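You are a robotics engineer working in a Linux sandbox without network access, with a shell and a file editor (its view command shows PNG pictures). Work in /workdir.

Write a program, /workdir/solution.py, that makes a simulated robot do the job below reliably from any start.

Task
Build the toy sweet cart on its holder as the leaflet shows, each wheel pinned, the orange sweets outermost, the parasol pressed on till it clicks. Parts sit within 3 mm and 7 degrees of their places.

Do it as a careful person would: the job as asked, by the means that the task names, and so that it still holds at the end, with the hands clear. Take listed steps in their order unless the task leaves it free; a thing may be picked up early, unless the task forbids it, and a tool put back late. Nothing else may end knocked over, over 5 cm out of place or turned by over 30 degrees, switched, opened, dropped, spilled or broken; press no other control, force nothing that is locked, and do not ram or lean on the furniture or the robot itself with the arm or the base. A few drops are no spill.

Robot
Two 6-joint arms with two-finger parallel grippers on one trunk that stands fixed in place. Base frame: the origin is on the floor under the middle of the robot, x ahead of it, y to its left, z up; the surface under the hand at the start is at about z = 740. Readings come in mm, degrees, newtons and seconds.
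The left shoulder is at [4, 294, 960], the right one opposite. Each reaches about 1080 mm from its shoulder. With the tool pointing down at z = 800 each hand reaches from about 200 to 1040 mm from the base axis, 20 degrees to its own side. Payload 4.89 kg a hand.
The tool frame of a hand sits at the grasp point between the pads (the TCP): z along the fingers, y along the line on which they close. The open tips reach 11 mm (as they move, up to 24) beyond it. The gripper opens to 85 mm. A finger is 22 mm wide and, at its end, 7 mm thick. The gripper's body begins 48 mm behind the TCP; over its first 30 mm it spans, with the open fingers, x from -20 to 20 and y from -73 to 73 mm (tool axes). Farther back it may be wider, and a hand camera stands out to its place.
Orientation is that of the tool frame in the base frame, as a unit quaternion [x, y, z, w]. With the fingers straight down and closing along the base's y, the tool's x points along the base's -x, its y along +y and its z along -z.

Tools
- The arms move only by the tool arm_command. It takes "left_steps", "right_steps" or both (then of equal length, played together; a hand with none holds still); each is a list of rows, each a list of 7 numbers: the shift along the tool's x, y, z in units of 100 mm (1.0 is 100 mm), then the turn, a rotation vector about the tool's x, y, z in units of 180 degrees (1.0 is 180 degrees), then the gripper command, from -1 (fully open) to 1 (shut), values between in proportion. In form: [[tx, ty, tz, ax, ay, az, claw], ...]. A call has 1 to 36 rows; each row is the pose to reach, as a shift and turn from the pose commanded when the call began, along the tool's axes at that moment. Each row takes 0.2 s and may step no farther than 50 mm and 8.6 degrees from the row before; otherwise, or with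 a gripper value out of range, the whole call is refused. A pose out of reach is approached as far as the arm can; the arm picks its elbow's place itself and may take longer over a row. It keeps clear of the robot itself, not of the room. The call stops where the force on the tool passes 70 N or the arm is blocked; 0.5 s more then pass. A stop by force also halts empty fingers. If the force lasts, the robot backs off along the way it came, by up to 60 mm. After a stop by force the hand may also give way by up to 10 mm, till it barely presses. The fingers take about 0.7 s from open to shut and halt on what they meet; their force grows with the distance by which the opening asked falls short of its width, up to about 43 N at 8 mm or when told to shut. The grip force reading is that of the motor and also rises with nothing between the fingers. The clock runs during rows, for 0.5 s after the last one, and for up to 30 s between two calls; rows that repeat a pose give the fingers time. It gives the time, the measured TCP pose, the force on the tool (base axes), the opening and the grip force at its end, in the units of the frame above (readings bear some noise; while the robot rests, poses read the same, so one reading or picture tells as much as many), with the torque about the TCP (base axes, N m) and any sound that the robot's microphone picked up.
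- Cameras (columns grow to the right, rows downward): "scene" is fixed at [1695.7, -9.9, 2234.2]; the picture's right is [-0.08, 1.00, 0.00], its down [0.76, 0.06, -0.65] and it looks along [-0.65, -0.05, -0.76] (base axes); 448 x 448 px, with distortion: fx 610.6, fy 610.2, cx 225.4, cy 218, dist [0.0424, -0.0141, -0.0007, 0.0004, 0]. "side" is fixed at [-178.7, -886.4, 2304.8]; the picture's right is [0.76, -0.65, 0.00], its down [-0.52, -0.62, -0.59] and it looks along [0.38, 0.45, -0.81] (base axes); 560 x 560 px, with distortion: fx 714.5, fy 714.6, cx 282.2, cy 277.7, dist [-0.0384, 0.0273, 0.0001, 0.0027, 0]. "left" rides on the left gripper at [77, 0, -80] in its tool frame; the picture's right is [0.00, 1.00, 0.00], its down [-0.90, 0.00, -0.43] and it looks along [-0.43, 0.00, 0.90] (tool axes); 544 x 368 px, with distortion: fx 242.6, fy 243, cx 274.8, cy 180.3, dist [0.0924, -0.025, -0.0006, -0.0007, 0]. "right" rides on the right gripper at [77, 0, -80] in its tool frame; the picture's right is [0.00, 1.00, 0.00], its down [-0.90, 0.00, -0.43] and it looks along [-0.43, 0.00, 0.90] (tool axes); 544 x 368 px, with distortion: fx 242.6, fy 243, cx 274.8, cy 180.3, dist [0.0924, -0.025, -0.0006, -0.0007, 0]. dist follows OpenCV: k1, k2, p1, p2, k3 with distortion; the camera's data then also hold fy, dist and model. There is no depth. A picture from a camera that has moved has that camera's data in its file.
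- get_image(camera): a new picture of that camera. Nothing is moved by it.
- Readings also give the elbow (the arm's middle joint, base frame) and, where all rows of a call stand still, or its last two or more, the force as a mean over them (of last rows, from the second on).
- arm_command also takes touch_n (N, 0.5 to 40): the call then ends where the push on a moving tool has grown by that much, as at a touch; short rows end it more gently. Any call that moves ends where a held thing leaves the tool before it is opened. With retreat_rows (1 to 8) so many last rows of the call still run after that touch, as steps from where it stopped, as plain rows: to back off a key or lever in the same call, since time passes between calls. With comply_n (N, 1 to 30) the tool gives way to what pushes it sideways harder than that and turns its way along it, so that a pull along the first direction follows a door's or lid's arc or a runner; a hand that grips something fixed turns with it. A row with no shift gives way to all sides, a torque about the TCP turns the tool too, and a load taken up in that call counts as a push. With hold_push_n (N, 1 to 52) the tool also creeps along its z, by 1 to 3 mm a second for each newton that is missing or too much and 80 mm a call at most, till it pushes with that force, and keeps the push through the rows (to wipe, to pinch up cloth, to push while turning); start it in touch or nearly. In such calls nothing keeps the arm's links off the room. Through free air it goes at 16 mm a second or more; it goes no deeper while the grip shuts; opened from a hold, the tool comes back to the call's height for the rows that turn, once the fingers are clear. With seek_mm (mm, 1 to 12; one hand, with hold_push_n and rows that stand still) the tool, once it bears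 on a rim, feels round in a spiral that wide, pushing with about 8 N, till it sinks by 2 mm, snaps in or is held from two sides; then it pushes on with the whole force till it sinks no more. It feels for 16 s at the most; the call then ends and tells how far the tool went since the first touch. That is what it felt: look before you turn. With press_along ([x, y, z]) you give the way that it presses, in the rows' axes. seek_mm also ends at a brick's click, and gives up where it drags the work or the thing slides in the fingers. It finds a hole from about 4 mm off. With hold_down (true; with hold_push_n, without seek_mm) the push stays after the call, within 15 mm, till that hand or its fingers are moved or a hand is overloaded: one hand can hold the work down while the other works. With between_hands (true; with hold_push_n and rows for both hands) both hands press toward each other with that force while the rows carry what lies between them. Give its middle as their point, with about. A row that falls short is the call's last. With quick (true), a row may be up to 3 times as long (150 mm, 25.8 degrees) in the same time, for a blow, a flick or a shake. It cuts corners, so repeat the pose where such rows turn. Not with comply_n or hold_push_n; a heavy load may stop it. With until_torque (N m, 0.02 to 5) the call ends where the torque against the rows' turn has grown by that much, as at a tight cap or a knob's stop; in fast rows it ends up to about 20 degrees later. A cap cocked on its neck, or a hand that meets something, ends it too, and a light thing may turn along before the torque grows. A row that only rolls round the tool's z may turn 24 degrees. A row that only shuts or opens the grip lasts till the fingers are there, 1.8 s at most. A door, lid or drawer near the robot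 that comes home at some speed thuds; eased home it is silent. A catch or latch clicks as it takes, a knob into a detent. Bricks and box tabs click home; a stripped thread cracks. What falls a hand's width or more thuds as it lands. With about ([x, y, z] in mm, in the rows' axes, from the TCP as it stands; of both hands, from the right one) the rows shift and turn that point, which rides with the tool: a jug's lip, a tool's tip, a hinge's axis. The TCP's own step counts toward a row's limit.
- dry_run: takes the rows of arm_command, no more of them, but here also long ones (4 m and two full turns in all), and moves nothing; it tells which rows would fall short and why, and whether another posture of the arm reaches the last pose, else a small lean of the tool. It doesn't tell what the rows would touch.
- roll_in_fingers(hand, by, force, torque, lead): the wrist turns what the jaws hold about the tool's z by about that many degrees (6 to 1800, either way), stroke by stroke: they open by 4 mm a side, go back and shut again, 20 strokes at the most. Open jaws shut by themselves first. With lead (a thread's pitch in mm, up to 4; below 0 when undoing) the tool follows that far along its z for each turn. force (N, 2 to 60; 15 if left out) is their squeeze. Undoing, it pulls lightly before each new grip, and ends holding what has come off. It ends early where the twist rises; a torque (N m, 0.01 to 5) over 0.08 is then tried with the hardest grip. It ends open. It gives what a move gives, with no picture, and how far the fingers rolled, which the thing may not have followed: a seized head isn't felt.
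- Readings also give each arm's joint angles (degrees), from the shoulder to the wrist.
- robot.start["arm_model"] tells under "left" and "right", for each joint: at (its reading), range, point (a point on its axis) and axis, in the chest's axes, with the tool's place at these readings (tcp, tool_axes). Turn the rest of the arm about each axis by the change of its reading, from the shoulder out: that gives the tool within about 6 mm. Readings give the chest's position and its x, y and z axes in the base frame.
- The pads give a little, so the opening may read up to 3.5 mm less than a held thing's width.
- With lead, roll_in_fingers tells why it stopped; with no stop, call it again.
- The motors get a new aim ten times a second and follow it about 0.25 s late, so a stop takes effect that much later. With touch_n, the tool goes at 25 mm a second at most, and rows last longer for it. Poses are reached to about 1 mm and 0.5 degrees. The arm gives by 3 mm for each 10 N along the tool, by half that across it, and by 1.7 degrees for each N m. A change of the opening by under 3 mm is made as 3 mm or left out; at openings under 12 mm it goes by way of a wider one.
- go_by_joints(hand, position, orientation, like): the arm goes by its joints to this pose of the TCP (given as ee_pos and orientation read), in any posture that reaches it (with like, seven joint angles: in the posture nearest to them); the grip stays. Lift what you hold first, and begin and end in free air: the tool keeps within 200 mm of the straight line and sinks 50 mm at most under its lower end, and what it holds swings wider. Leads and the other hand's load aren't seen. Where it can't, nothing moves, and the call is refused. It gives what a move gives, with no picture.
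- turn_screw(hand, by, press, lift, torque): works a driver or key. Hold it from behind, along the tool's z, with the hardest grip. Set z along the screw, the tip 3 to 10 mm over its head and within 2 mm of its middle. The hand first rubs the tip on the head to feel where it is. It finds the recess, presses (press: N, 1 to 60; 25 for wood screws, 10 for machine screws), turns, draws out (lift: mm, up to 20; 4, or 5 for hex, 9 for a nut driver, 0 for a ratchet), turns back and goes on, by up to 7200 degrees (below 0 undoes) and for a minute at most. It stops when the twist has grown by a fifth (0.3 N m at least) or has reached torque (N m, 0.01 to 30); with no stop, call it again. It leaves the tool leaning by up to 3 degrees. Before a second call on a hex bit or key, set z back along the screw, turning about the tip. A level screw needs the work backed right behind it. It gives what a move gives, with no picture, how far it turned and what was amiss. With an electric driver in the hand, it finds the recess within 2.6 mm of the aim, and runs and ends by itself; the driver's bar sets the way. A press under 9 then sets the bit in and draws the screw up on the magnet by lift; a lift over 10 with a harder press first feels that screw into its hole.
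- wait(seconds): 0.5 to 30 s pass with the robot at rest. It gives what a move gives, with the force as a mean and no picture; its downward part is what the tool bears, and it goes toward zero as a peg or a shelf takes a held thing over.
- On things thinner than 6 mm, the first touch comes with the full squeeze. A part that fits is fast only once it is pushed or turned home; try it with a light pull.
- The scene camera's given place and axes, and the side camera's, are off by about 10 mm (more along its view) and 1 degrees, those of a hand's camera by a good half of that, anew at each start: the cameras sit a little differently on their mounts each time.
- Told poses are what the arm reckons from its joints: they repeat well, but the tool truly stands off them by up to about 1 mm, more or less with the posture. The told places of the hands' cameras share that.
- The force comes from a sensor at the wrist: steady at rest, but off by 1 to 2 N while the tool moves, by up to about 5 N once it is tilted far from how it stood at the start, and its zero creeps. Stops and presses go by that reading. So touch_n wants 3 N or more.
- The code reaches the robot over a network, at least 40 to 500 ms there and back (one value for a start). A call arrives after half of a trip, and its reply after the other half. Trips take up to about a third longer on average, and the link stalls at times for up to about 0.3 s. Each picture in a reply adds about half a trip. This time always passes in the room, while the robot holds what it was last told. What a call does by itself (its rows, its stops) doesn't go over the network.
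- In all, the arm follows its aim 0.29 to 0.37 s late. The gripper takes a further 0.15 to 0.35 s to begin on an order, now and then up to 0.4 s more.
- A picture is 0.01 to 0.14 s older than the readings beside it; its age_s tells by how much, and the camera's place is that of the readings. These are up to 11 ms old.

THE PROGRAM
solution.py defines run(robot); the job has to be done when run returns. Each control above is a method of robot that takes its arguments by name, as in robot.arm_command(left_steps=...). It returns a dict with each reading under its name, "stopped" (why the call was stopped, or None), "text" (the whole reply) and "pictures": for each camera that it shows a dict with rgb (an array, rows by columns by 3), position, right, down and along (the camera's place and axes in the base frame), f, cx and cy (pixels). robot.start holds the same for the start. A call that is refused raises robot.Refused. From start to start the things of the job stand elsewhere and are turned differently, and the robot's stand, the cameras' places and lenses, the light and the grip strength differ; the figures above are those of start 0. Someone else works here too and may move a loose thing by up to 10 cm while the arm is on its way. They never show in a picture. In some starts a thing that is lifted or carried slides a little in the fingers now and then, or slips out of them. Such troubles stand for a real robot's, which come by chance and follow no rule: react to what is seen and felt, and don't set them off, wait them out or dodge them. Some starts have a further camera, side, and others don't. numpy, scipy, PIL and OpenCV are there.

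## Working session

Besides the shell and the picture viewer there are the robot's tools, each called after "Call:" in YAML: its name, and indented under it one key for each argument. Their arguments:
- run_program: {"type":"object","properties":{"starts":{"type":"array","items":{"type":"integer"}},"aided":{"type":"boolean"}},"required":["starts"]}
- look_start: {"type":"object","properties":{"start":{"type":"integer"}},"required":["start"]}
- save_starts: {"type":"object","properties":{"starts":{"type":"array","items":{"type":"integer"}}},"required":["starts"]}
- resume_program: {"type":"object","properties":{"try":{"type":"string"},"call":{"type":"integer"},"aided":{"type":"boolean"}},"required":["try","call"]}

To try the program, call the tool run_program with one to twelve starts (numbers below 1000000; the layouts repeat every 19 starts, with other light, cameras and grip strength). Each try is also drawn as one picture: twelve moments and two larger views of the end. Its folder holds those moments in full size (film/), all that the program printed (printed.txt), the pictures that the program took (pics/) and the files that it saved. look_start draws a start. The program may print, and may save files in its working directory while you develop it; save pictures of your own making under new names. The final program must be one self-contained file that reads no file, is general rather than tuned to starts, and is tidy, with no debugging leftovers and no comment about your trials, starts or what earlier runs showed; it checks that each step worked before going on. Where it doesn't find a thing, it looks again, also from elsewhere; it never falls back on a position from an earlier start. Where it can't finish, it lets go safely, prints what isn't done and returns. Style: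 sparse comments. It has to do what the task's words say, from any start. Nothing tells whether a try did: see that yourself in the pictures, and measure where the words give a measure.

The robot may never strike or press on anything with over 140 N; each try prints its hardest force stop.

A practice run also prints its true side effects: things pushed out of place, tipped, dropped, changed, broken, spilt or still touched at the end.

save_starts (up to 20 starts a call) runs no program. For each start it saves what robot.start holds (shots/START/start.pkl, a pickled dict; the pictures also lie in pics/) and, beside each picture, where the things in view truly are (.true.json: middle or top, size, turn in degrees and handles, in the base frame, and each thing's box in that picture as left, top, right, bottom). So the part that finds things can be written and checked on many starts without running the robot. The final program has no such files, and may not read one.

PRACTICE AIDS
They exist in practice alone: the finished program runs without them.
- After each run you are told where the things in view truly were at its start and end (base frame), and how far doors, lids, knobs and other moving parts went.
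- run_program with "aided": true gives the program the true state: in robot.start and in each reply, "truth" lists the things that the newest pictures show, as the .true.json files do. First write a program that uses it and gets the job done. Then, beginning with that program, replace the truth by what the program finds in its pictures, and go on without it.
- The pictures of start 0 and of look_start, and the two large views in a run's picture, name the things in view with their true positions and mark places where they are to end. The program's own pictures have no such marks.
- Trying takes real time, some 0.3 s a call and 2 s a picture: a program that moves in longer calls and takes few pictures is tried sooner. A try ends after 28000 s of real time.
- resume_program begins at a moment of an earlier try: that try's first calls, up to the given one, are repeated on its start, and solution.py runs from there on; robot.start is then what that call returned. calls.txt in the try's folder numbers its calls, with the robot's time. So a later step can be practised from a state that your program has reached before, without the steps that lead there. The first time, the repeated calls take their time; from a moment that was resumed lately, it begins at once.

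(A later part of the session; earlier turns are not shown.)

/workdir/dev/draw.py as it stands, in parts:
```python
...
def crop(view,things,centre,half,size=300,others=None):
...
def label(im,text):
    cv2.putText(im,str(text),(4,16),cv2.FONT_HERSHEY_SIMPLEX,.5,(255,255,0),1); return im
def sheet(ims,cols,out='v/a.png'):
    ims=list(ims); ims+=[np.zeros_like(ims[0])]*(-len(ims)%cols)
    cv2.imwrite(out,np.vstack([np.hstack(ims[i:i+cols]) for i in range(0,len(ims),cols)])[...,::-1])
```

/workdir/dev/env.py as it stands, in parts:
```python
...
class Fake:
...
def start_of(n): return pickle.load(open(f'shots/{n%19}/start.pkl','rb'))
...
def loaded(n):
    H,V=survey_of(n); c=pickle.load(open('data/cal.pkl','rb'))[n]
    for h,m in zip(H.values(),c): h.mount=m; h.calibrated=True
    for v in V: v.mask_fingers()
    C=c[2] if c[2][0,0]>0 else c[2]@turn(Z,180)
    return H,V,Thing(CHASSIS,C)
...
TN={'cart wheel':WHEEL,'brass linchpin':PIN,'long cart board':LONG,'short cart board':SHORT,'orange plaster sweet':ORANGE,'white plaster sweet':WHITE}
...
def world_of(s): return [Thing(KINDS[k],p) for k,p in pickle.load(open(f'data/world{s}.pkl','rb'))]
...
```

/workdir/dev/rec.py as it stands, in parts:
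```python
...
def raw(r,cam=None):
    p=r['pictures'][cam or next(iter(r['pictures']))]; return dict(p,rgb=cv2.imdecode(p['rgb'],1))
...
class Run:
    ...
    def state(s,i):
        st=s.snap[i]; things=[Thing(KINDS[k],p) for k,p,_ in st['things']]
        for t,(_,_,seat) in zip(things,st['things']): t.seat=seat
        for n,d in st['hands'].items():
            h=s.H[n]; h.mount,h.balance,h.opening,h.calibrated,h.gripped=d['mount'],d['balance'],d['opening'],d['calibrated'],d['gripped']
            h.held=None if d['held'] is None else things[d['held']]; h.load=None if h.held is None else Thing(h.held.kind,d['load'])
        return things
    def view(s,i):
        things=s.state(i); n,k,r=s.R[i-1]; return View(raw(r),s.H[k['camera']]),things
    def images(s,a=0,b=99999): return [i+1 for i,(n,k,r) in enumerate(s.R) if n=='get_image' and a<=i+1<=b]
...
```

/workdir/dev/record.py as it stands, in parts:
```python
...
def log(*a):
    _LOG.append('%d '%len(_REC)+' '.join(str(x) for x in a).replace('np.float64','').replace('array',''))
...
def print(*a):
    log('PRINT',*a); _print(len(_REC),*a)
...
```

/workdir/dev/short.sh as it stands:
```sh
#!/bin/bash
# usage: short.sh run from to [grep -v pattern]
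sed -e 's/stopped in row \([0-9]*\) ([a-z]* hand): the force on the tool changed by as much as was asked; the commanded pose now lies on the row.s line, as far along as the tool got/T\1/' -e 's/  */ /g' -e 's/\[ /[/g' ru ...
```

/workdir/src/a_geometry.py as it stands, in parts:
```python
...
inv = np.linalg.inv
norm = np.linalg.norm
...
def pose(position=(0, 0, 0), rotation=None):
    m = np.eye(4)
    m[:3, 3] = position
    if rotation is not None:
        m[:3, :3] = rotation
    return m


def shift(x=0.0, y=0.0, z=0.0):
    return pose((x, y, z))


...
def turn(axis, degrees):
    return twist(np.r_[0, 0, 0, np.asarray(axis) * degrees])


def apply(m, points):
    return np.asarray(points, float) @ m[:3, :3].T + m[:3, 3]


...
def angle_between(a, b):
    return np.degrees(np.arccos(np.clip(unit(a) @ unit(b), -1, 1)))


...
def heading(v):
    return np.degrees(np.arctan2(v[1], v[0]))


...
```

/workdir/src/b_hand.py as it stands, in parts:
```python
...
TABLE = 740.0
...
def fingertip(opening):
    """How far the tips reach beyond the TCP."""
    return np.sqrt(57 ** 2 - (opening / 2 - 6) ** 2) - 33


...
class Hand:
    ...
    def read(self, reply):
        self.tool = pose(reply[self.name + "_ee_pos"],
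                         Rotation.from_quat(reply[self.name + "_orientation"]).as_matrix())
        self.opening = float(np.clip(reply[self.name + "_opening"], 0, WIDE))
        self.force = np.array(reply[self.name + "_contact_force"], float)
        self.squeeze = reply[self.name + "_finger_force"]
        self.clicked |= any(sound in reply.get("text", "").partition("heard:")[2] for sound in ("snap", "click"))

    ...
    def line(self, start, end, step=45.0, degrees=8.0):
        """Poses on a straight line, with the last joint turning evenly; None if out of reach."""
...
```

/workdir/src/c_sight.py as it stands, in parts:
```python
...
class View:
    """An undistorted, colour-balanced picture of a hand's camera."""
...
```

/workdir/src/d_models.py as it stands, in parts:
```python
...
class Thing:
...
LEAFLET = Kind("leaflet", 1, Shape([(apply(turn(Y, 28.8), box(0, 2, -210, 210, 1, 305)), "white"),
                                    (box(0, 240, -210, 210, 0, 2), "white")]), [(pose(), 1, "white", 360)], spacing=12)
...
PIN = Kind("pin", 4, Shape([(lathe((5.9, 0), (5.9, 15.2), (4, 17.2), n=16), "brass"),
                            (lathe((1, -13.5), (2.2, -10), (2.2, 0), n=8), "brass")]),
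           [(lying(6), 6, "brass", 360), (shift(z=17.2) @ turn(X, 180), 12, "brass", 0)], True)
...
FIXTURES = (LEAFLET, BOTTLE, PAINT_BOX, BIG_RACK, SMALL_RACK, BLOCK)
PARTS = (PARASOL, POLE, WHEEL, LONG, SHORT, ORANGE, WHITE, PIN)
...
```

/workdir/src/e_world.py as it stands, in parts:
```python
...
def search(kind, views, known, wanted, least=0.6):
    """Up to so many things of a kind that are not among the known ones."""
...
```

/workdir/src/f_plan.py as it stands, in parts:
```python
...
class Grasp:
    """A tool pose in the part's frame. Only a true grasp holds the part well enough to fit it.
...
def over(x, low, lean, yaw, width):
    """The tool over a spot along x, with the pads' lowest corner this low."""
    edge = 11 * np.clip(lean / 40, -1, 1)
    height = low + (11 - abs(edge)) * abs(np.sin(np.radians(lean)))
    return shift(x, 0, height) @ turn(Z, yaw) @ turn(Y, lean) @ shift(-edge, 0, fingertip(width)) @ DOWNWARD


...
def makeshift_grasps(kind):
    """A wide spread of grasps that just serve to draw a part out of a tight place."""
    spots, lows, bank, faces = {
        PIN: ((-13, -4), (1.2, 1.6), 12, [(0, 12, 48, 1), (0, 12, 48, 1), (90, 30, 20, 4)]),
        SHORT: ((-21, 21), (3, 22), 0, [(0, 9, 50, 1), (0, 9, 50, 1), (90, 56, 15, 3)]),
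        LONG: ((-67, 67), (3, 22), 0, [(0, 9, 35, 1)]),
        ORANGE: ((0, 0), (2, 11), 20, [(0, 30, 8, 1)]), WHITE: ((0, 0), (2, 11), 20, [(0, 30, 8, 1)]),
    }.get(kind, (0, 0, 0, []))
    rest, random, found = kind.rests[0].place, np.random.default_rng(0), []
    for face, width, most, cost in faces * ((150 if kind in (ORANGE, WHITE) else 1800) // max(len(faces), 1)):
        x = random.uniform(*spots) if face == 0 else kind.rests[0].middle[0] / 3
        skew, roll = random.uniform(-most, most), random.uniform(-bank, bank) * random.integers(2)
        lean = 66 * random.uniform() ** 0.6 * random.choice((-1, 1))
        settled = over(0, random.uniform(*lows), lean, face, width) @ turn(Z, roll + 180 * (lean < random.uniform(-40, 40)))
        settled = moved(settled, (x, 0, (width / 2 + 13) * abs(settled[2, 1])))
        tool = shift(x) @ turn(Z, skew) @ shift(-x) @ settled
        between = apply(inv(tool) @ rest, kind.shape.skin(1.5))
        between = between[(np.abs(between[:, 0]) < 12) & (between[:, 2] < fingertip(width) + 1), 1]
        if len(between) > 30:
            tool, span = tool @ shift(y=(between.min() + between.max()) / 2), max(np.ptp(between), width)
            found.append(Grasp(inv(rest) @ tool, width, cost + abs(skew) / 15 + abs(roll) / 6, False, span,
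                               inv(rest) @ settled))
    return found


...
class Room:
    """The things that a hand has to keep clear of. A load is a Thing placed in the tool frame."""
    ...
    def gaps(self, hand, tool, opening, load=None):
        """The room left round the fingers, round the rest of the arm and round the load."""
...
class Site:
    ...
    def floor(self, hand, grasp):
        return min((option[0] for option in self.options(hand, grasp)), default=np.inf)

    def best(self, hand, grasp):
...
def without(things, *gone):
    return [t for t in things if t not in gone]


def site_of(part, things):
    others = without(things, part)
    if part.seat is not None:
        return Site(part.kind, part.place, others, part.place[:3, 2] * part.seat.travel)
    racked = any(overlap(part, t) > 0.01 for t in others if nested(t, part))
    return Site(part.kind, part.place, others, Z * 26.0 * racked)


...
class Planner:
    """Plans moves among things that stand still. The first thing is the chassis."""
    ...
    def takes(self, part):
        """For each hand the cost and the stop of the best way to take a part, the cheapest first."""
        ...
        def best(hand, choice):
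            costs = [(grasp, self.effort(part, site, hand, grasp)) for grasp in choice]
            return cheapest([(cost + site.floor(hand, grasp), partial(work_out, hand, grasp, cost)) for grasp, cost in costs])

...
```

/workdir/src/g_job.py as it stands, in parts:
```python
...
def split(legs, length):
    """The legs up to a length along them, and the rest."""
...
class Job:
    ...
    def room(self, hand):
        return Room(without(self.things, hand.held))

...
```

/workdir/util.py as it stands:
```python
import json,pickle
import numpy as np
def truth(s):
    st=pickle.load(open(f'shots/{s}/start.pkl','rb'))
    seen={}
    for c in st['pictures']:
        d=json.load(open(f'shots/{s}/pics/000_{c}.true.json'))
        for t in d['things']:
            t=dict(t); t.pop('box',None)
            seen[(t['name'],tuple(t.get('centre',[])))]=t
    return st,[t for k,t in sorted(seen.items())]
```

View /workdir/v/a.png

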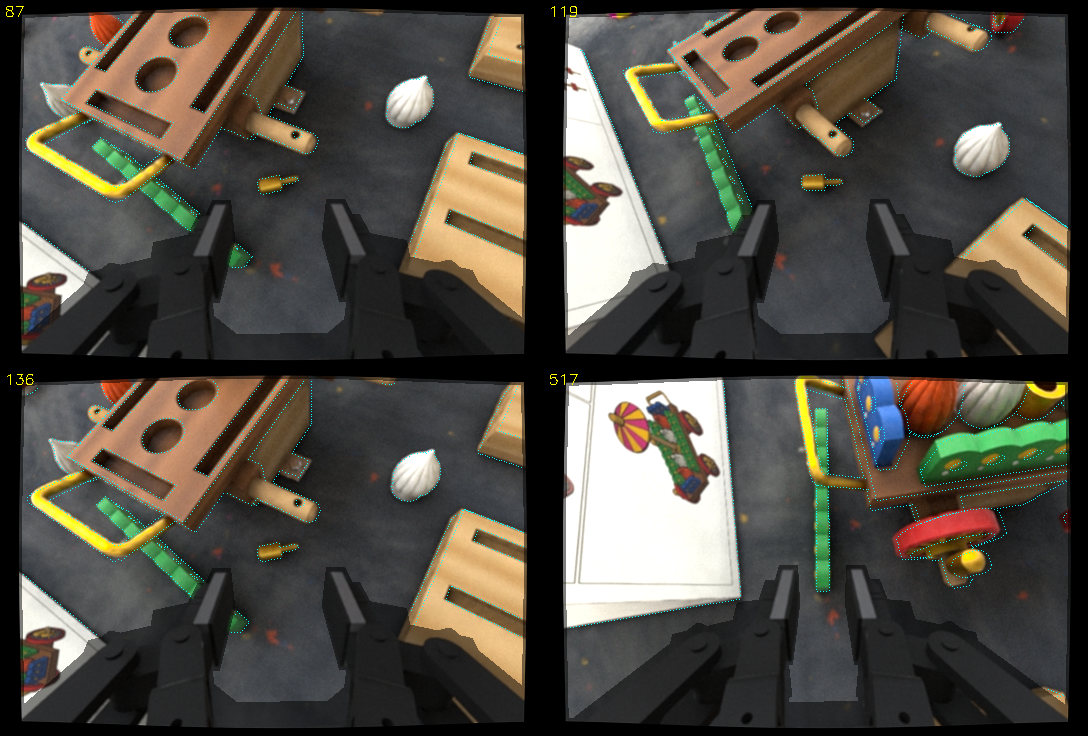

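```bash
cd /workdir; export OMP_NUM_THREADS=1 OPENBLAS_NUM_THREADS=1; cp -r src /tmp/src_010; dev/short.sh 010_start22 318 350 "chassis|line" | cut -c1-110; sed -i 's/PIN: ((-13, -4), (1.2, 1.6), 12, \[(0, 12, 48, 1), (0, 12, 48, 1), (90, 30, 20, 4)\]),/PIN: ((-13, -4), (1.2, 1.6), 12, [(0, 12, 48, 1)]),/' src/f_plan.py; (python3 dev/t_plan.py "range(0,19,2)" > /tmp/p0.txt &  python3 dev/t_plan.py "range(1,19,2)" > /tmp/p1.txt; wait); cat /tmp/p0.txt /tmp/p1.txt
```

```text
320 load [1.09 -0.14 0.02 -0.12 0.11 0.01] 0.68 31
320 slid [-0.12 -0.08 0.07 0.03 9.5 -0.02] 0.77 31
322 load [0.64 -0.14 0.03 -0.18 0.06 0.04] 0.64 31
322 slid [-0.66 -0.08 0.06 -0.07 11.01 0.1 ] 0.74 31
324 poke 0 0 True 4.56 [-0.2 -0.6 0.9] [0.14 -0.05 -4.56 0.22 -0.23 0.21]
326 poke 1 0 True 4.76 [0.8 0.2 0.8] [-0.66 0.04 -4.76 -0.11 0.26 -0.27]
328 poke -1 0 True 4.46 [0.5 0.4 1.1] [0.74 -0.15 -4.46 0.06 -0.06 0.05]
330 poke 2 0 True 10.16 [0.3 1. 0.6] [-1.26 0.33 -10.16 -0.02 0.02 0.05]
332 poke -2 0 True 4.76 [0.2 0.2 0.1] [1.24 0.25 -4.76 0.06 -0.06 0.05]
334 poke 0 1 True 4.46 [-0.1 -0.2 1.9] [-0.16 0.75 -4.46 -0.02 -0.15 0.05]
336 poke 0 -1 True 4.36 [0.9 0.3 0.5] [0.04 -0.35 -4.36 0.06 -0.06 0.05]
338 poke 3 0 True 10.66 [1.3 2.7 1.5] [-1.16 -0.08 -10.66 -0.27 0.42 -0.44]
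340 poke -3 0 True 4.46 [0.1 -0.2 1.5] [1.14 0.05 -4.46 0.3 -0.31 0.05]
342 poke 1 1 True 4.76 [-0.4 0.6 1.3] [-0.66 0.54 -4.76 -0.19 0.18 0.21]
344 poke -1 -1 True 4.56 [0. -0.2 1.2] [0.94 -0.35 -4.56 -0.11 -0.39 -0.11]
346 poke 1 -1 True 4.86 [1.2 -0.3 1.4] [-0.85 -1.16 -4.86 -0.11 0.26 -0.03]
348 poke -1 1 True 4.56 [-0.4 0.1 0.5] [1.24 0.45 -4.56 0.3 -0.15 0.05]
349 PRINT The short board: it doesn't go in.
0 ^wsL:12/0 ^shL:6/19 ^shR:13/55 whL:25/25 whR:25/24 whL:25/25 whR:14/28 piR:8/44 piR:7/37 piL:7/44 ~piL:8/0 piL:7/51 shR:21/0 shR:21/0 orR:15/20 orR:17/19 wsR:16/0 wsR:8/55 loL:21/0 loL:7/20 poR:32/0 paR:32/0 63
2 whL:25/24 whR:9/24 whR:25/24 whL:25/25 piR:8/51 piR:5/52 piL:2/44 ~piL:8/58 piL:7/51 shL:21/0 shL:21/0 orR:12/20 orR:8/19 wsR:16/0 wsL:9/39 loL:8/0 loL:21/0 poR:32/0 paR:32/0 26
4 ^loL:14/0 whR:25/24 whR:25/25 whL:11/45 whL:10/44 piR:6/37 piL:4/44 piR:3/37 ~piR:8/64 piR:7/51 shL:20/0 shL:21/0 orR:11/20 orR:17/19 wsL:8/0 wsR:17/19 loL:21/0 loL:21/0 poR:32/0 paR:32/0 42
6 ^orR:16/0 ^shL:9/0 ^piR:2/56 whR:25/24 whL:25/25 whR:8/25 whR:20/24 piR:7/51 piR:7/45 piL:3/45 ~piL:5/56 piL:7/45 shL:16/0 shL:21/0 orL:8/19 orR:16/19 wsR:17/0 wsR:17/19 loL:10/0 loL:17/0 poR:32/0 paR:32/0 66
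8 ^orL:17/0 ^wsL:3/45 whL:20/24 whL:12/25 whR:23/25 whR:8/28 piR:5/37 piRNOROUTE:7/37 ~piR:8/0 piL:5/51 ~piR:8/0 piL:6/51 shL:16/0 shL:21/0 orR:13/19 orLNOROUTE:16/19 wsR:10/19 wsR:6/20 loL:21/0 loR:9/19 poR:32/0 paR:32/0 34
10 ^piL:8/59 ^whL:9/45 ^piR:7/55 whR:19/25 whR:9/24 whR:26/24 whL:8/28 piR:8/51 piL:7/51 piR:7/44 ~piR:8/0 piL:7/52 shL:21/0 shL:21/0 orL:17/20 wsR:10/0 orL:11/54 ~wsR:5/65 wsR:16/19 loL:8/0 loL:21/0 poR:32/0 paR:32/0 42
12 ^orL:13/39 whR:19/24 whR:25/25 whR:25/24 whL:7/25 piR:7/51 piL:6/51 ~piR:3/10 piR:7/52 ~piR:8/0 piR:7/51 shL:9/0 shL:21/0 orL:8/19 orL:11/0 wsL:11/0 wsR:17/20 loL:8/0 loL:8/0 poR:32/0 paR:32/0 23
14 ^wsR:16/19 ^loL:6/40 ^piL:6/51 whR:25/24 whL:26/24 whR:26/24 whL:25/25 piL:7/45 piR:8/37 ~piL:7/44 piL:7/51 ~wsR:17/0 ~wsR:16/0 ~wsR:16/0 
  FAIL pin (73, 9) -148 shL:7/0 shL:21/0 orR:17/20 orL:16/20 wsR:16/0 wsR:16/0 loL:21/0 loL:4/0 poR:32/0 paR:32/0 88
16 ^whR:11/44 ^wsL:15/19 ^shL:12/54 whL:8/25 whL:16/24 whL:14/28 whR:14/29 piL:8/44 piL:8/37 ~piR:8/0 piR:7/52 ~piR:8/0 piL:7/51 shL:19/0 shL:21/0 orR:17/19 orR:17/19 wsR:13/0 wsLNOROUTE:14/19 loL:9/0 loL:21/0 poR:32/0 paR:32/0 49
18 ^orR:14/54 ^piLNOROUTE:8/60 whL:7/25 whR:21/25 whL:24/24 whR:25/24 piR:7/51 piL:7/45 piR:5/45 ~loL:21/0 ~loL:8/0 ~shL:14/0 ~shL:21/0 ~shL:21/0 
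  FAIL pin (100, 40) 157 shL:21/0 shL:20/0 orL:16/20 orR:16/19 wsR:7/0 wsR:9/0 loL:21/0 loL:21/0 poR:32/0 paR:32/0 67
1 ^orL:12/19 ^piR:5/55 whR:24/25 whL:18/25 whR:25/25 whL:25/24 piR:7/51 ~piR:5/25 piR:6/52 ~piR:7/29 piR:7/52 ~piR:7/57 piR:7/51 shL:21/0 shL:14/0 orL:16/19 orR:16/19 wsR:16/0 wsR:16/0 loL:9/0 loL:21/0 poR:32/0 paR:32/0 61
3 ^whR:9/24 ^piR:7/40 whR:13/25 whR:25/25 whL:8/25 whL:7/25 piR:7/51 piL:8/51 piR:4/37 ~piL:1/7 piL:7/52 shL:21/0 shL:21/0 wsR:17/0 orR:16/19 wsR:17/0 orL:4/19 loL:21/0 loL:6/0 poR:32/0 paR:32/0 41
5 ^loL:11/20 ^whR:9/46 whR:10/24 whL:20/25 whR:8/25 whR:25/24 piL:8/52 piR:5/37 ~piR:8/0 piR:7/51 ~piR:8/0 piL:7/52 shL:21/0 shR:8/0 orR:8/40 wsR:5/20 wsR:16/19 orR:2/40 loL:21/0 loL:6/0 poR:32/0 paR:32/0 23
7 ^whR:21/0 whR:11/25 whL:25/24 whR:8/25 whL:25/24 piL:8/51 piR:4/52 ~piR:7/0 piR:7/52 ~loL:11/54 ~wsL:17/0 
  FAIL pin (73, 76) -50 shL:21/0 shL:21/0 orR:15/19 orR:16/19 wsL:16/0 wsR:16/20 loL:21/0 loL:21/0 poR:32/0 paR:32/0 48
9 ^piL:6/50 whL:15/25 whR:17/24 whL:16/24 whL:26/24 piL:7/44 piR:8/37 piL:7/38 ~piR:8/0 piL:7/52 shR:10/0 shL:17/20 orR:17/19 orR:17/19 wsR:17/0 wsR:9/19 loL:21/0 loL:22/0 poR:32/0 paR:32/0 22
11 ^shL:10/39 whL:26/24 whR:22/25 whL:24/24 whR:25/24 piL:8/51 piL:7/51 piL:7/44 ~piL:8/0 piR:7/52 shL:21/0 shR:21/0 orR:13/20 orR:17/19 wsR:17/0 ~wsR:6/65 wsR:16/19 loL:21/0 loL:11/19 poR:32/0 paR:32/0 18
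13 ^loR:20/0 whR:22/24 whL:25/25 whL:25/25 whR:14/29 piL:8/52 ~piR:7/51 piL:7/45 ~piL:7/45 piR:7/45 ~piR:8/0 piR:7/52 shL:12/0 shR:10/0 orR:8/19 orR:9/19 wsR:11/0 wsR:16/0 loL:8/0 loR:21/0 poR:32/0 paR:32/0 34
15 whR:22/24 whR:25/24 whL:14/24 whL:25/25 piR:8/52 ~piR:7/49 piR:7/51 ~piR:8/0 piL:7/52 ~piL:8/0 piL:7/51 shL:14/0 ~shRNOROUTE:6/9 shR:21/0 orR:12/20 wsL:15/0 wsL:17/0 orL:4/40 loL:8/0 loL:8/0 poR:32/0 paR:32/0 24
17 whR:25/24 whL:14/24 whR:25/24 whL:26/24 piR:4/52 ~piL:5/45 piR:7/45 ~piL:7/39 piR:7/51 ~piR:8/0 piR:7/52 shL:20/0 shL:20/0 orR:17/19 orR:10/20 wsR:11/0 wsR:17/19 loL:12/0 loL:7/0 poR:32/0 paR:32/0 27
```

```bash
cd /workdir; export OMP_NUM_THREADS=1 OPENBLAS_NUM_THREADS=1; cat > /tmp/a.py <<'E'
exec(open('/workdir/dev/env.py').read())
ims=[]
for s,xy in ((7,(73,76)),(14,(73,9)),(18,(100,40))):
    r=Fake(start_of(s)); hands=[Hand(r,k) for k in('left','right')]; W=world_of(s); c=W[0].place[:3,3]
    pin=min((t for t in W if t.kind is PIN),key=lambda t:norm((t.centre-c)[:2]-xy))
    for name,w in (('all',W),('bare',[t for t in W if t is pin or t.kind not in PARTS]),('cart',[W[0],pin])):
        T=Planner(hands,w).takes(pin)
        print(s,name,[(round(k,1),h.name,round(heading(-st.tool[:3,2])),round(angle_between(st.tool[:3,2],-Z)),round(st.grasp.span),Room(without(w,pin)).gaps(h,st.tool,st.opening).round(1)) for k,h,st in T])
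    im=np.zeros((520,520,3),np.uint8)
    for t in W:
        for sp in t.shape.solids:
            p=(apply(t.place,t.shape.points[sp])-c)[:,:2]; uv=np.c_[260-p[:,1]*.9,330-p[:,0]*.9].astype(np.int32)
            cv2.polylines(im,[cv2.convexHull(uv)],True,(255,255,0) if t is pin else (0,255,255) if t.kind in PARTS else (200,200,200),1)
    ims.append(label(im,s))
sheet(ims,3)
E
python3 /tmp/a.py
```

```text
7 all []
7 bare []
7 cart [(np.float64(9.9), 'left', 83, 64, 25, array([ 8.8,  6.5, 32. ])), (np.float64(16.7), 'right', 117, 64, 14, array([ 7.9,  8.2, 32. ]))]
14 all []
14 bare []
14 cart [(np.float64(8.6), 'left', 35, 65, 12, array([ 5.1,  4.6, 32. ]))]
18 all []
18 bare []
18 cart []
```

View /workdir/v/a.png

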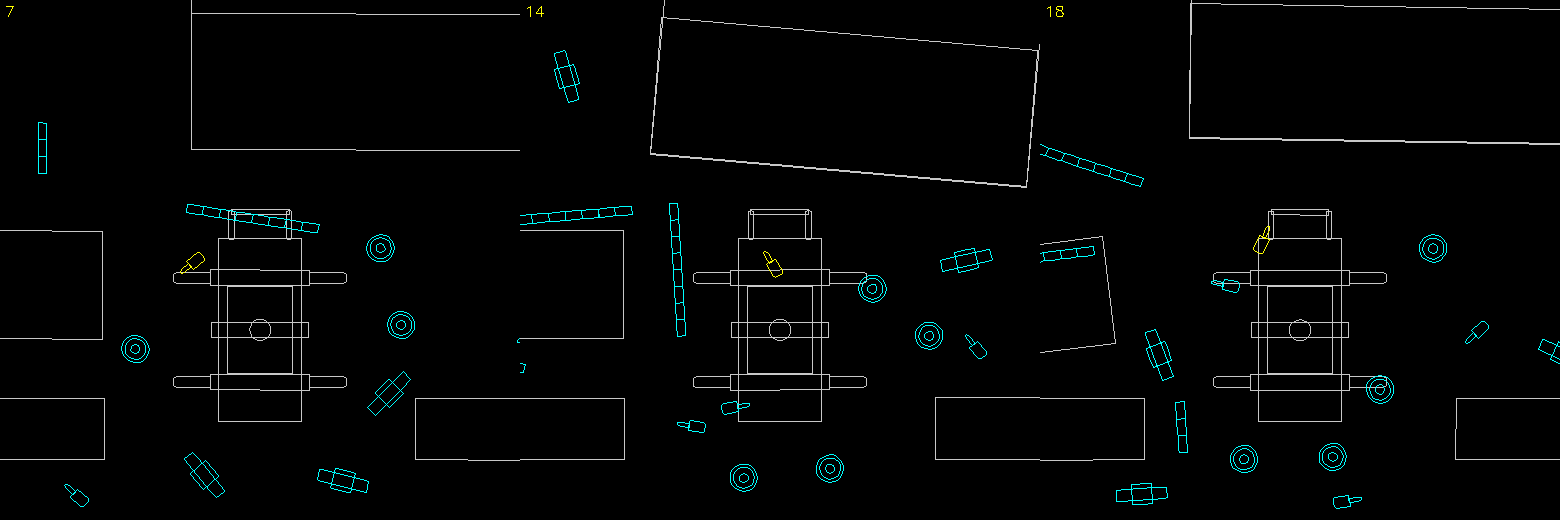

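```bash
cd /workdir; export OMP_NUM_THREADS=1 OPENBLAS_NUM_THREADS=1; cat > /tmp/a.py <<'E'
exec(open('/workdir/dev/rec.py').read())
r=Run('010_start26')
for i in (89,105,121,138):
    th=r.state(i); h=r.H['left']; h.read(r.R[i-1][2]); pin=min((t for t in th if t.kind is PIN),key=lambda t:norm(t.centre-h.tool[:3,3]))
    P=inv(h.tool)@pin.place
    low=min(apply(h.tool,[(x,y,fingertip(30)) for x in (-11,11) for y in (-15,15)])[:,2])-TABLE
    print(i,'head',apply(P,(0,0,17.2)),'shoulder',apply(P,(0,0,0)),'tip',apply(P,(0,0,-13.5)),'fingertip',fingertip(30),'up in tool',h.tool[2,:3],'low',low,h.opening,h.squeeze,h.force)
print(open('dev/dims.py').read()[:1500])
E
python3 /tmp/a.py
```

```text
89 head [-14.57 -14.57  22.83] shoulder [-10.99   2.25  23.47] tip [-8.18 15.44 23.98] fingertip 23.284989117881153 up in tool [ 0.7  -0.12 -0.71] low 5.039390488425852 26.5 0.0 [0.2 0.7 0.5]
105 head [-15.5  -13.69  19.06] shoulder [-9.71  2.19 22.21] tip [-5.16 14.66 24.67] fingertip 23.284989117881153 up in tool [ 0.72 -0.13 -0.69] low 3.5387570538865702 26.5 0.0 [0.  0.5 0.5]
121 head [-12.54 -14.72  26.87] shoulder [-10.88   2.19  24.22] tip [-9.58 15.47 22.14] fingertip 23.284989117881153 up in tool [ 0.79 -0.17 -0.59] low 4.76175367136625 29.2 16.7 [1.1 0.9 3.2]
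138 head [-13.79 -14.9   23.3 ] shoulder [-10.28   1.93  24.  ] tip [-7.53 15.13 24.54] fingertip 23.284989117881153 up in tool [ 0.7  -0.12 -0.71] low 4.928004731090255 26.5 0.0 [0.2 0.7 0. ]
def fit_dims(build,p,cases,free=(0,1,5),reaches=(6,4,3,2,1.5,1.5),prior=.05):
    """cases: list of (place, views, others)"""
    names=list(p); x=np.array(list(p.values()),float); mk=lambda x: build(type('P',(),dict(zip(names,x))))
    places=[c[0] for c in cases]; k=len(x); nf=len(free)
    for reach in reaches:
        sh=mk(x); D=[(mk(x+.05*np.eye(k)[i]).points-sh.points)/.05 for i in range(k)]
        rows=[];off=[];w=[]
        for n,(c,pl) in enumerate(zip(cases,places)):
            for v in c[1]:
                e=v.edges(sh,pl,reach,v.hiders(sh,pl,c[2]))
                if e is None: continue
                P,g,o,st=e; L=apply(inv(pl),P); gl=g@pl[:3,:3]
                i,j,t,_,_,_=sh.outline(inv(v.pose)@pl,v,.5); Q=sh.points[i]+(sh.points[j]-sh.points[i])*t[:,None]; m=cKDTree(Q).query(L)[1]
                J=np.zeros((len(o),k+nf*len(cases)))
                for a in range(k): J[:,a]=((D[a][i[m]]*(1-t[m,None])+D[a][j[m]]*t[m,None])*gl).sum(1)
                J[:,k+nf*n:k+nf*n+nf]=np.c_[g,np.radians(np.cross(P-pl[:3,3],g))][:,free]
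                rows.append(J); off.append(o); w.append(st)
        J=np.vstack(rows);o=np.concatenate(off);st=np.concatenate(w); d=np.zeros(J.shape[1])
        for it in range(6):
            W=st/(1+((o-J@d)/max(reach/3,.5))**2); d=np.linalg.solve((J.T*W)@J+np.eye(len(d))*prior,J.T@(W*o))
        x+=d[:k]
        for n in range(len(cases)):
            t=np.zeros(6); t[list(free)]=d[k+nf*n:k+nf*n+nf]; places[n]=pose(places[n][:3,3]+t[:3
```

```bash
cd /workdir; export OMP_NUM_THREADS=1 OPENBLAS_NUM_THREADS=1; cat > /tmp/a.py <<'E'
exec(open('/workdir/dev/env.py').read())
rest=PIN.rests[0].place
fam={'length':[], 'shaft':[], 'head':[]}
for lean in (0,20,35,45,52,58,63,66):
  for sg in (1,-1):
    for skew in (0,-5,5,-10,10):
      for roll in (0,180):
        t=shift(8)@turn(Z,skew)@shift(-10)@turn(Z,90)@over(0,1.2,sg*lean,0,30)@turn(Z,roll)
        g=Grasp(inv(rest)@t,30,0,False,31); g.d=(lean*sg,skew,roll); fam['length'].append(g)
for lean in (35,45,52,58,63,66):
    for skew in range(-55,56,5):
      for roll in (0,180):
        for sg in (1,-1):
          t=shift(6)@turn(Z,skew)@over(0,1.2,sg*lean,0,4)@turn(Z,roll)
          g=Grasp(inv(rest)@t,4.4,0,False,4.4+13*abs(np.sin(np.radians(skew)))); g.d=(lean*sg,skew,roll); fam['shaft'].append(g)
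          t=shift(-4)@turn(Z,skew)@over(0,1.2,sg*lean,0,12)@turn(Z,roll)
          g=Grasp(inv(rest)@t,12,0,False,12+15*abs(np.sin(np.radians(skew)))); g.d=(lean*sg,skew,roll); fam['head'].append(g)
for s,xy in ((7,(73,76)),(14,(73,9)),(18,(100,40))):
    r=Fake(start_of(s)); hands=[Hand(r,k) for k in('left','right')]; W=world_of(s); c=W[0].place[:3,3]
    pin=min((t for t in W if t.kind is PIN),key=lambda t:norm((t.centre-c)[:2]-xy))
    for name,w in (('all',W),('bare',[t for t in W if t is pin or t.kind not in PARTS])):
        site=site_of(pin,w)
        for f,G in fam.items():
            o=sorted([(site.floor(h,g),i,h,g) for h in hands for i,g in enumerate(G) if site.floor(h,g)<99],key=lambda x:x[0])
            print(s,name,f,len(o),[(round(k,1),h.name[0],g.d,round(heading(-b[1].tool[:3,2])),site.room.gaps(h,b[1].tool,b[1].opening)[:2].round(1).tolist()) if b else (round(k,1),g.d) for k,i,h,g in o[:3] for b in [site.best(h,g)]])
E
python3 /tmp/a.py | sed 's/np.float64//g'
```

```text
7 all length 4 [((9.8), 'l', (-58, 0, 180), 39, [3.5, 2.1]), ((10.5), 'l', (-58, 0, 0), 39, [3.5, 2.1]), ((11.4), 'l', (-45, 0, 180), 39, [2.3, 1.3])]
7 all shaft 0 []
7 all head 0 []
7 bare length 40 [((0.9), 'l', (-66, 0, 180), 39, [9.4, 10.7]), ((0.9), 'l', (-52, -10, 180), 29, [9.2, 12.2]), ((0.9), 'l', (-52, -5, 180), 34, [9.2, 11.3])]
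7 bare shaft 0 []
7 bare head 0 []
14 all length 0 []
14 all shaft 0 []
14 all head 0 []
14 bare length 0 []
14 bare shaft 1 [((6.8), (66, 25, 0))]
14 bare head 0 []
18 all length 12 [((2.1), 'l', (52, -10, 0), 58, [7.6, 7.1]), ((2.2), 'l', (66, -10, 0), 56, [7.0, 8.3]), ((2.3), 'l', (63, -10, 0), 56, [7.0, 6.9])]
18 all shaft 0 []
18 all head 1 [((2.3), (45, 55, 0))]
18 bare length 20 [((1.1), 'l', (58, -10, 0), 58, [8.1, 9.0]), ((1.2), 'l', (63, -10, 0), 58, [8.0, 10.4]), ((1.8), 'l', (63, -5, 0), 63, [8.0, 7.5])]
18 bare shaft 0 []
18 bare head 1 [((2.3), (45, 55, 0))]
```

```bash
cd /workdir; export OMP_NUM_THREADS=1 OPENBLAS_NUM_THREADS=1; cat > /tmp/a.py <<'E'
exec(open('/workdir/dev/env.py').read())
s=14; r=Fake(start_of(s)); hands=[Hand(r,k) for k in('left','right')]; W=world_of(s); c=W[0].place[:3,3]
pin=min((t for t in W if t.kind is PIN),key=lambda t:norm((t.centre-c)[:2]-(73,9)))
print([ (apply(pin.place,(0,0,z))-c).round() for z in (17,0,-13.5)], hands[0].upper,hands[0].fore,hands[0].offset,hands[0].wrist,hands[0].length)
L=[t for t in W if t.kind is LEAFLET][0]; print(L.place[:3,3]-c,heading(L.place[:3,0]))
Rc=Room([W[0]]); Rl=Room([L]); Rf=Room([t for t in W[2:] if t.kind not in PARTS])
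for z in (-7,4):
  p=apply(pin.place,(0,0,z)); p[2]=TABLE
  print('z',z)
  for hd in (-80,-70,-60,-50,-40,30,40,50,55,60,65,70,80):
    h=hands[0 if hd>0 else 1]; row=[]
    for lean in (50,55,60,63,66):
        t=pose(p)@turn(Z,hd+180)@over(0,1.2,-lean,0,12)
        if t[2,0]<0: t=t@turn(Z,180)
        row.append('%3.0f %3.0f %3.0f'%(Rc.gaps(h,t,18)[:2].min(),Rl.gaps(h,t,18)[:2].min(),Rf.gaps(h,t,18)[:2].min()))
    print(hd,round(heading(-t[:3,2])),' | '.join(row))
E
python3 /tmp/a.py | sed 's/np.float64//g'; ls shots/14/pics
```

```text
[array([61.,  1.,  6.]), array([76., 10.,  6.]), array([87., 17.,  6.])] 424.9756650135822 391.9944388318426 -134.02086000000003 99.95661999999999 242.01216
[176.91 -64.93   3.  ] -5.051328864108244
z -7
-80 -80  -1   7   7 |  -1   7   7 |  -1   7   7 |  -1   7   7 |  -1   5   5
-70 -70  -1   7   7 |  -1   7   7 |  -1   7   7 |  -1   7   7 |  -1  -2   5
-60 -60  -1   7   7 |  -2   2   7 |  -1 -14   7 |  -1 -23   7 |  -1 -33   5
-50 -50  -1  -5   7 |  -4 -23   7 |  -3 -40   7 |  -1 -50   7 |   2 -55   5
-40 -40  -1 -24   7 |  -4 -43   7 |  -4 -56   7 |  -1 -54   7 |   1 -57   5
30 30  -1 -23   7 |   4 -42   7 |   7 -55   7 |   7 -55   7 |   5 -54   5
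40 40  -1  -4   7 |   2 -21   7 |   7 -34   7 |   7 -40   7 |   5 -45   5
50 50  -1   7   7 |   0   7   7 |   4  -4   7 |   7 -10   7 |   5 -16   5
55 55  -1   7   7 |  -1   7   7 |   1   7   7 |   3   3   7 |   5  -2   5
60 60  -1   7   7 |  -1   7   7 |  -1   7   7 |  -1   7   7 |  -1   5   5
65 65  -1   7   7 |  -1   7   7 |  -1   7   7 |  -1   7   7 |  -1   5   5
70 70  -1   7   7 |  -1   7   7 |  -1   7   7 |  -1   7   7 |  -1   5   5
80 80  -1   7   7 |  -1   7   7 |  -1   7   7 |  -1   7   7 |  -1   5   3
z 4
-80 -80  -1   7   7 |  -1   7   7 |  -1   7   7 |  -1   7   7 |  -1   5   5
-70 -70  -1   7   7 |  -1   7   7 |  -1   7   7 |  -1   7   7 |  -1   5   5
-60 -60  -1   7   7 |  -1   7   7 |  -1  -6   7 |  -1 -16   7 |  -1 -25   5
-50 -50  -1   3   7 |  -3 -15   7 |  -3 -32   7 |  -1 -42   7 |  -1 -53   5
-40 -40  -1 -16   7 |  -4 -35   7 |  -4 -53   7 |  -4 -54   7 |  -2 -56   5
30 30  -1 -16   7 |  -4 -35   7 |  -0 -52   7 |   2 -58   7 |   5 -57   5
40 40  -1   4   7 |  -1 -14   7 |   2 -29   7 |   4 -36   7 |   5 -42   5
50 50  -1   7   7 |  -1   7   7 |  -1   2   7 |  -0  -5   7 |   2 -11   5
55 55  -1   7   7 |  -1   7   7 |  -1   7   7 |  -1   7   7 |  -1   4   5
60 60  -1   7   7 |  -1   7   7 |  -1   7   7 |  -1   7   7 |  -1   5   5
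65 65  -1   7   7 |  -1   7   7 |  -1   7   7 |  -1   7   7 |  -1   5   5
70 70  -1   7   7 |  -1   7   7 |  -1   7   7 |  -1   7   7 |  -1   5   5
80 80  -1   7   7 |  -1   7   7 |  -1   7   7 |  -1   7   7 |  -1   5   5
000_left.json
000_left.png
000_left.true.json
000_right.json
000_right.png
000_right.true.json
000_scene.json
000_scene.png
000_scene.true.json
000_side.json
000_side.png
000_side.true.json
```

Call:
look_start:
  start: 14

```text
clock: 0.0
left_ee_pos: [536.9, 161.0, 1087.7]
left_orientation: [-0.001, 1.0, 0.0, 0.0]
left_contact_force: [0.0, 0.0, 0.0]
left_ft_torque: [0.0, 0.0, 0.0]
left_opening: 85.2
left_finger_force: 0.0
left_joint angles: [14.2, 5.1, 0.0, 92.8, 97.9, 90.0, 14.3]
left_elbow: [95.0, 404.0, 1383.0]
right_ee_pos: [527.6, -187.6, 1138.8]
right_orientation: [-0.001, 1.0, 0.0, 0.0]
right_contact_force: [0.0, 0.0, 0.0]
right_ft_torque: [0.0, 0.0, 0.0]
right_opening: 85.2
right_finger_force: 0.1
right_joint angles: [11.5, 1.7, 0.0, 88.8, 90.6, 90.0, 11.5]
right_elbow: [71.0, -411.0, 1385.1]
chest position: [0.0, -0.0, 959.8]
chest axes: [[1.0, 0.0, 0.0], [0.0, 1.0, 0.0], [0.0, 0.0, 1.0]]
pictures: runs/011_start14/pics/000_scene.png, runs/011_start14/pics/000_right.png, runs/011_start14/pics/000_left.png, runs/011_start14/pics/000_side.png
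```

```bash
cd /workdir; python3 -c "
import cv2,numpy as np
a=cv2.imread('shots/14/pics/000_scene.png');b=cv2.imread('shots/14/pics/000_side.png');c=cv2.imread('shots/14/pics/000_left.png')
f=lambda i:cv2.resize(i,(560,560),interpolation=cv2.INTER_CUBIC)
cv2.imwrite('v/a.png',np.hstack([f(a[100:380,80:360]),f(b[130:410,160:440]),f(c[:,90:458])]))"
```

```text
(no output)
```

View /workdir/v/a.png

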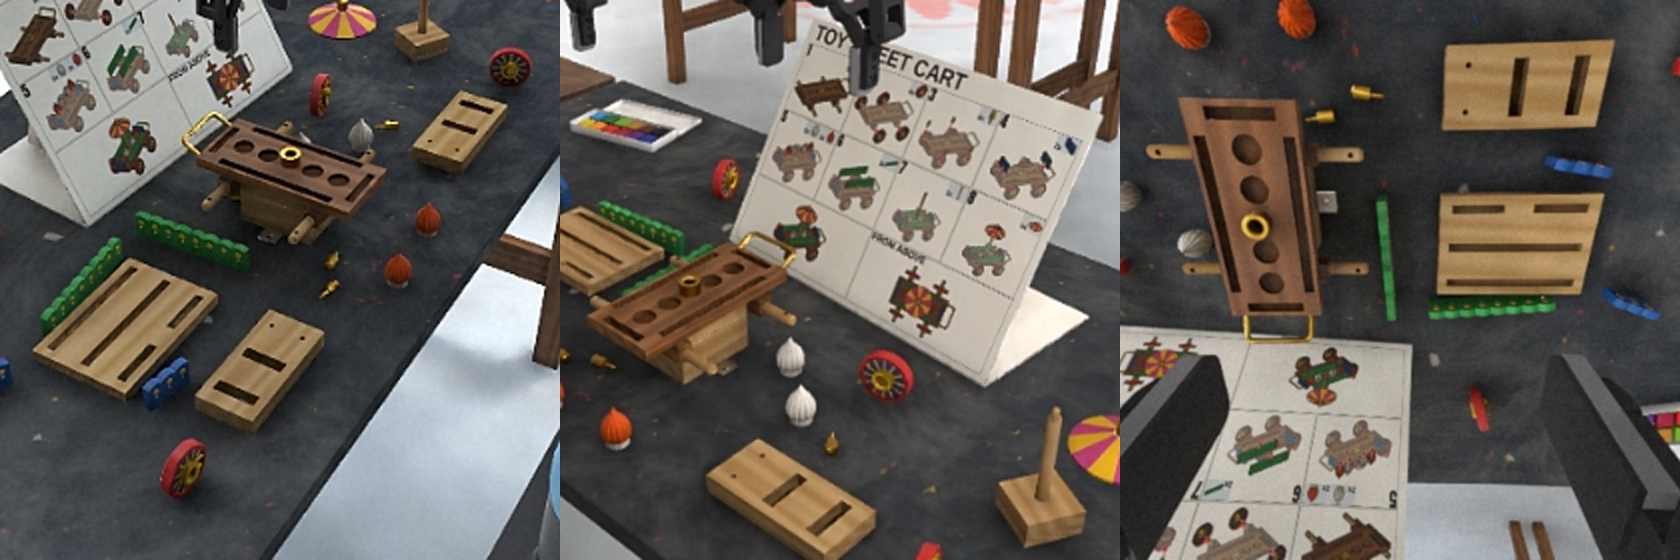

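```bash
cd /workdir; export OMP_NUM_THREADS=1 OPENBLAS_NUM_THREADS=1; cat > /tmp/a.py <<'E'
exec(open('/workdir/dev/rec.py').read())
out=[]
for run,a,b in (('010_start22',305,400),('010_start30',55,75)):
  r=Run(run)
  for i in r.images(a,b):
    n,k,rep=r.R[i-1]; v,th=r.view(i); h=v.hand
    if h.held is None: continue
    P=v.tool@h.gripped; c=apply(P,h.held.shape.middle)
    c_=[(norm(np.array(t['centre'])-c),t) for t in rep.get('truth',[]) if TN.get(t['name']) is h.held.kind and 'centre' in t]
    print(run,i,c,v.tool[:3,2],{k:x for k,x in min(c_,key=lambda x:x[0])[1].items() if k in('centre','yaw','tilt','size')} if c_ else None)
    if len(out)<4 and i in (320,352,376,67): out.append(label(crop(v,[Thing(h.held.kind,P)],c,50,380),i))
sheet(out,4)
E
python3 /tmp/a.py
```

```text
010_start22 320 [817.15  81.08 853.65] [-0.    0.01 -1.  ] {'centre': [817.0, 81.0, 849.0], 'size': [56.0, 9.0, 32.0], 'yaw': 90.0, 'tilt': 1}
010_start22 322 [817.65  80.14 839.4 ] [-0.01 -0.   -1.  ] {'centre': [818.0, 80.0, 835.0], 'size': [56.0, 9.0, 32.0], 'yaw': 90.0, 'tilt': 0}
010_start22 353 [ 745.49 -118.79  785.5 ] [-0.  0. -1.] {'centre': [747.0, -119.0, 781.0], 'size': [56.0, 9.0, 32.0], 'yaw': -180.0, 'tilt': 1}
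010_start22 371 [817.1   79.87 853.88] [-0.01  0.34 -0.94] {'centre': [817.0, 80.0, 849.0], 'size': [56.0, 9.0, 32.0], 'yaw': 90.0, 'tilt': 3}
010_start22 373 [817.56  81.54 838.1 ] [-0.01  0.35 -0.94] {'centre': [818.0, 82.0, 834.0], 'size': [56.0, 9.0, 32.0], 'yaw': 90.0, 'tilt': 3}
010_start30 67 [ 785.17 -219.15  786.16] [ 0.64 -0.   -0.77] {'centre': [785.0, -219.0, 781.0], 'size': [56.0, 9.0, 32.0], 'yaw': 180.0, 'tilt': 6}
```

View /workdir/v/a.png

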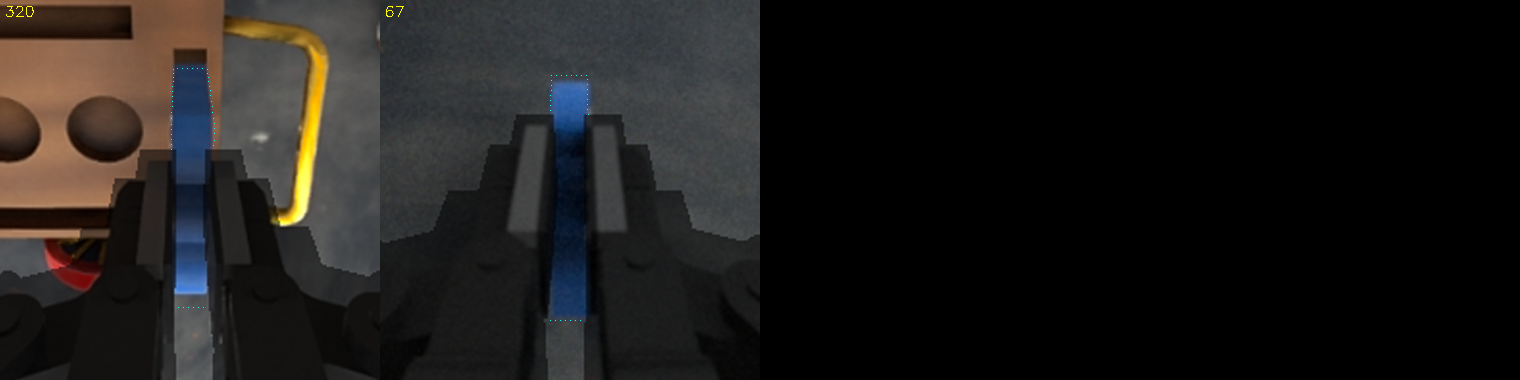

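```bash
cd /workdir; export OMP_NUM_THREADS=1 OPENBLAS_NUM_THREADS=1; cat > dev/t_find2.py <<'E'
exec(open('/workdir/dev/rec.py').read())
def survey_from(name):
    if isinstance(name,int): H,V,cart=loaded(name); return V,cart,name
    r=Run(name); end=int([l for l in open(f'runs/{name}/log.txt') if ' leaflet [' in l][0].split()[0])
    th=r.state(min(k for k in r.snap if k>end)); V=[]
    for i in r.images(0,end):
        n,k,rep=r.R[i-1]; h=r.H[k['camera']]; h.opening=85; V.append(View(raw(rep),h)); V[-1].i=i
    return V,th[0],int(name.split('start')[1])%19
if __name__=='__main__':
  names=eval(sys.argv[1]) if sys.argv[1][0] in '[r' else sorted(os.path.basename(p) for p in glob.glob('runs/'+sys.argv[1]) if os.path.exists(p+'/snap.pkl'))
  if len(sys.argv)>2: names=list(names)[int(sys.argv[2])::2]
  for name in names:
    V,cart,lay=survey_from(name); W=world_of(lay); known=[cart]; t0=time.time(); line=[]
    for kind in FIXTURES+PARTS:
        f=search(kind,V,known,kind.count+1,least=.25)
        d=[min(norm(w.centre-th.centre) for w in W if w.kind is kind) for th in f]
        good=[t.score for t,e in zip(f,d) if e<9]; bad=[t.score for t,e in zip(f,d) if e>=9]
        if len(good)<kind.count or min(good)<.75 or max(bad,default=0)>.5: line.append('%s %s | %s'%(kind.name,np.round(good,2),np.round(bad,2)))
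        known+=[t for t in f[:kind.count] if t.score>.6]
    print(name,'; '.join(line),round(time.time()-t0),flush=True)
E
cat > dev/par.sh <<'E'
#!/bin/bash
export OMP_NUM_THREADS=1 OPENBLAS_NUM_THREADS=1
python3 "$@" 0 > /tmp/p0.txt 2>&1 & python3 "$@" 1 > /tmp/p1.txt 2>&1; wait; cat /tmp/p0.txt /tmp/p1.txt
E
chmod +x dev/par.sh; dev/par.sh dev/t_find2.py "0[01][08]_*"; dev/par.sh dev/t_find2.py "range(19)"
```

```text
008_start12  13
008_start2 parasol [0.7] | []; pole [0.92] | [0.61] 12
010_start21 pin [1.06 0.94 0.87] | [] 12
010_start23 bottle [] | [0.69]; block [] | [0.55]; pole [] | []; white sweet [1.27] | [] 13
010_start26 bottle [0.75] | [] 13
010_start32 short board [1.08 1.01] | [0.58]; white sweet [1.28 1.22] | [0.57] 14
008_start17 bottle [0.69] | [0.53] 13
008_start9 bottle [0.71] | [] 12
010_start22 bottle [] | [0.77]; white sweet [1.34 1.28] | [0.66] 13
010_start24 bottle [] | [0.75] 13
010_start30 bottle [] | [0.75]; white sweet [1.28 1.19] | [0.57] 14
010_start36  14
0 white sweet [1.32 1.11] | [0.5] 14
2 parasol [0.7] | []; pole [0.94] | [0.58] 14
4  14
6 bottle [0.72] | [] 14
8 pin [1.19 1.1  1.1 ] | [] 15
10 bottle [] | [0.86] 15
12 bottle [] | [0.89]; short board [1.04 0.97] | [0.61]; white sweet [1.33 1.24] | [0.56] 14
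14 bottle [0.72] | [] 15
16 leaflet [] | [0.91 0.46]; bottle [0.73] | [] 15
18 bottle [0.69] | []; short board [1.02 0.95] | [0.53]; white sweet [1.29 1.19] | [0.5] 14
1 bottle [0.72] | []; white sweet [1.33 1.33] | [0.55] 14
3 bottle [0.69] | []; white sweet [1.32 1.19] | [0.77] 14
5  14
7  14
9 bottle [0.72] | []; white sweet [1.33 1.2 ] | [0.58] 14
11 white sweet [1.3  1.18] | [0.53] 14
13 bottle [] | [0.75]; white sweet [1.29 1.25] | [0.54] 15
15 short board [1.1 1.1] | [0.65]; white sweet [1.34 1.25] | [0.66] 14
17 bottle [0.74] | [] 14
```

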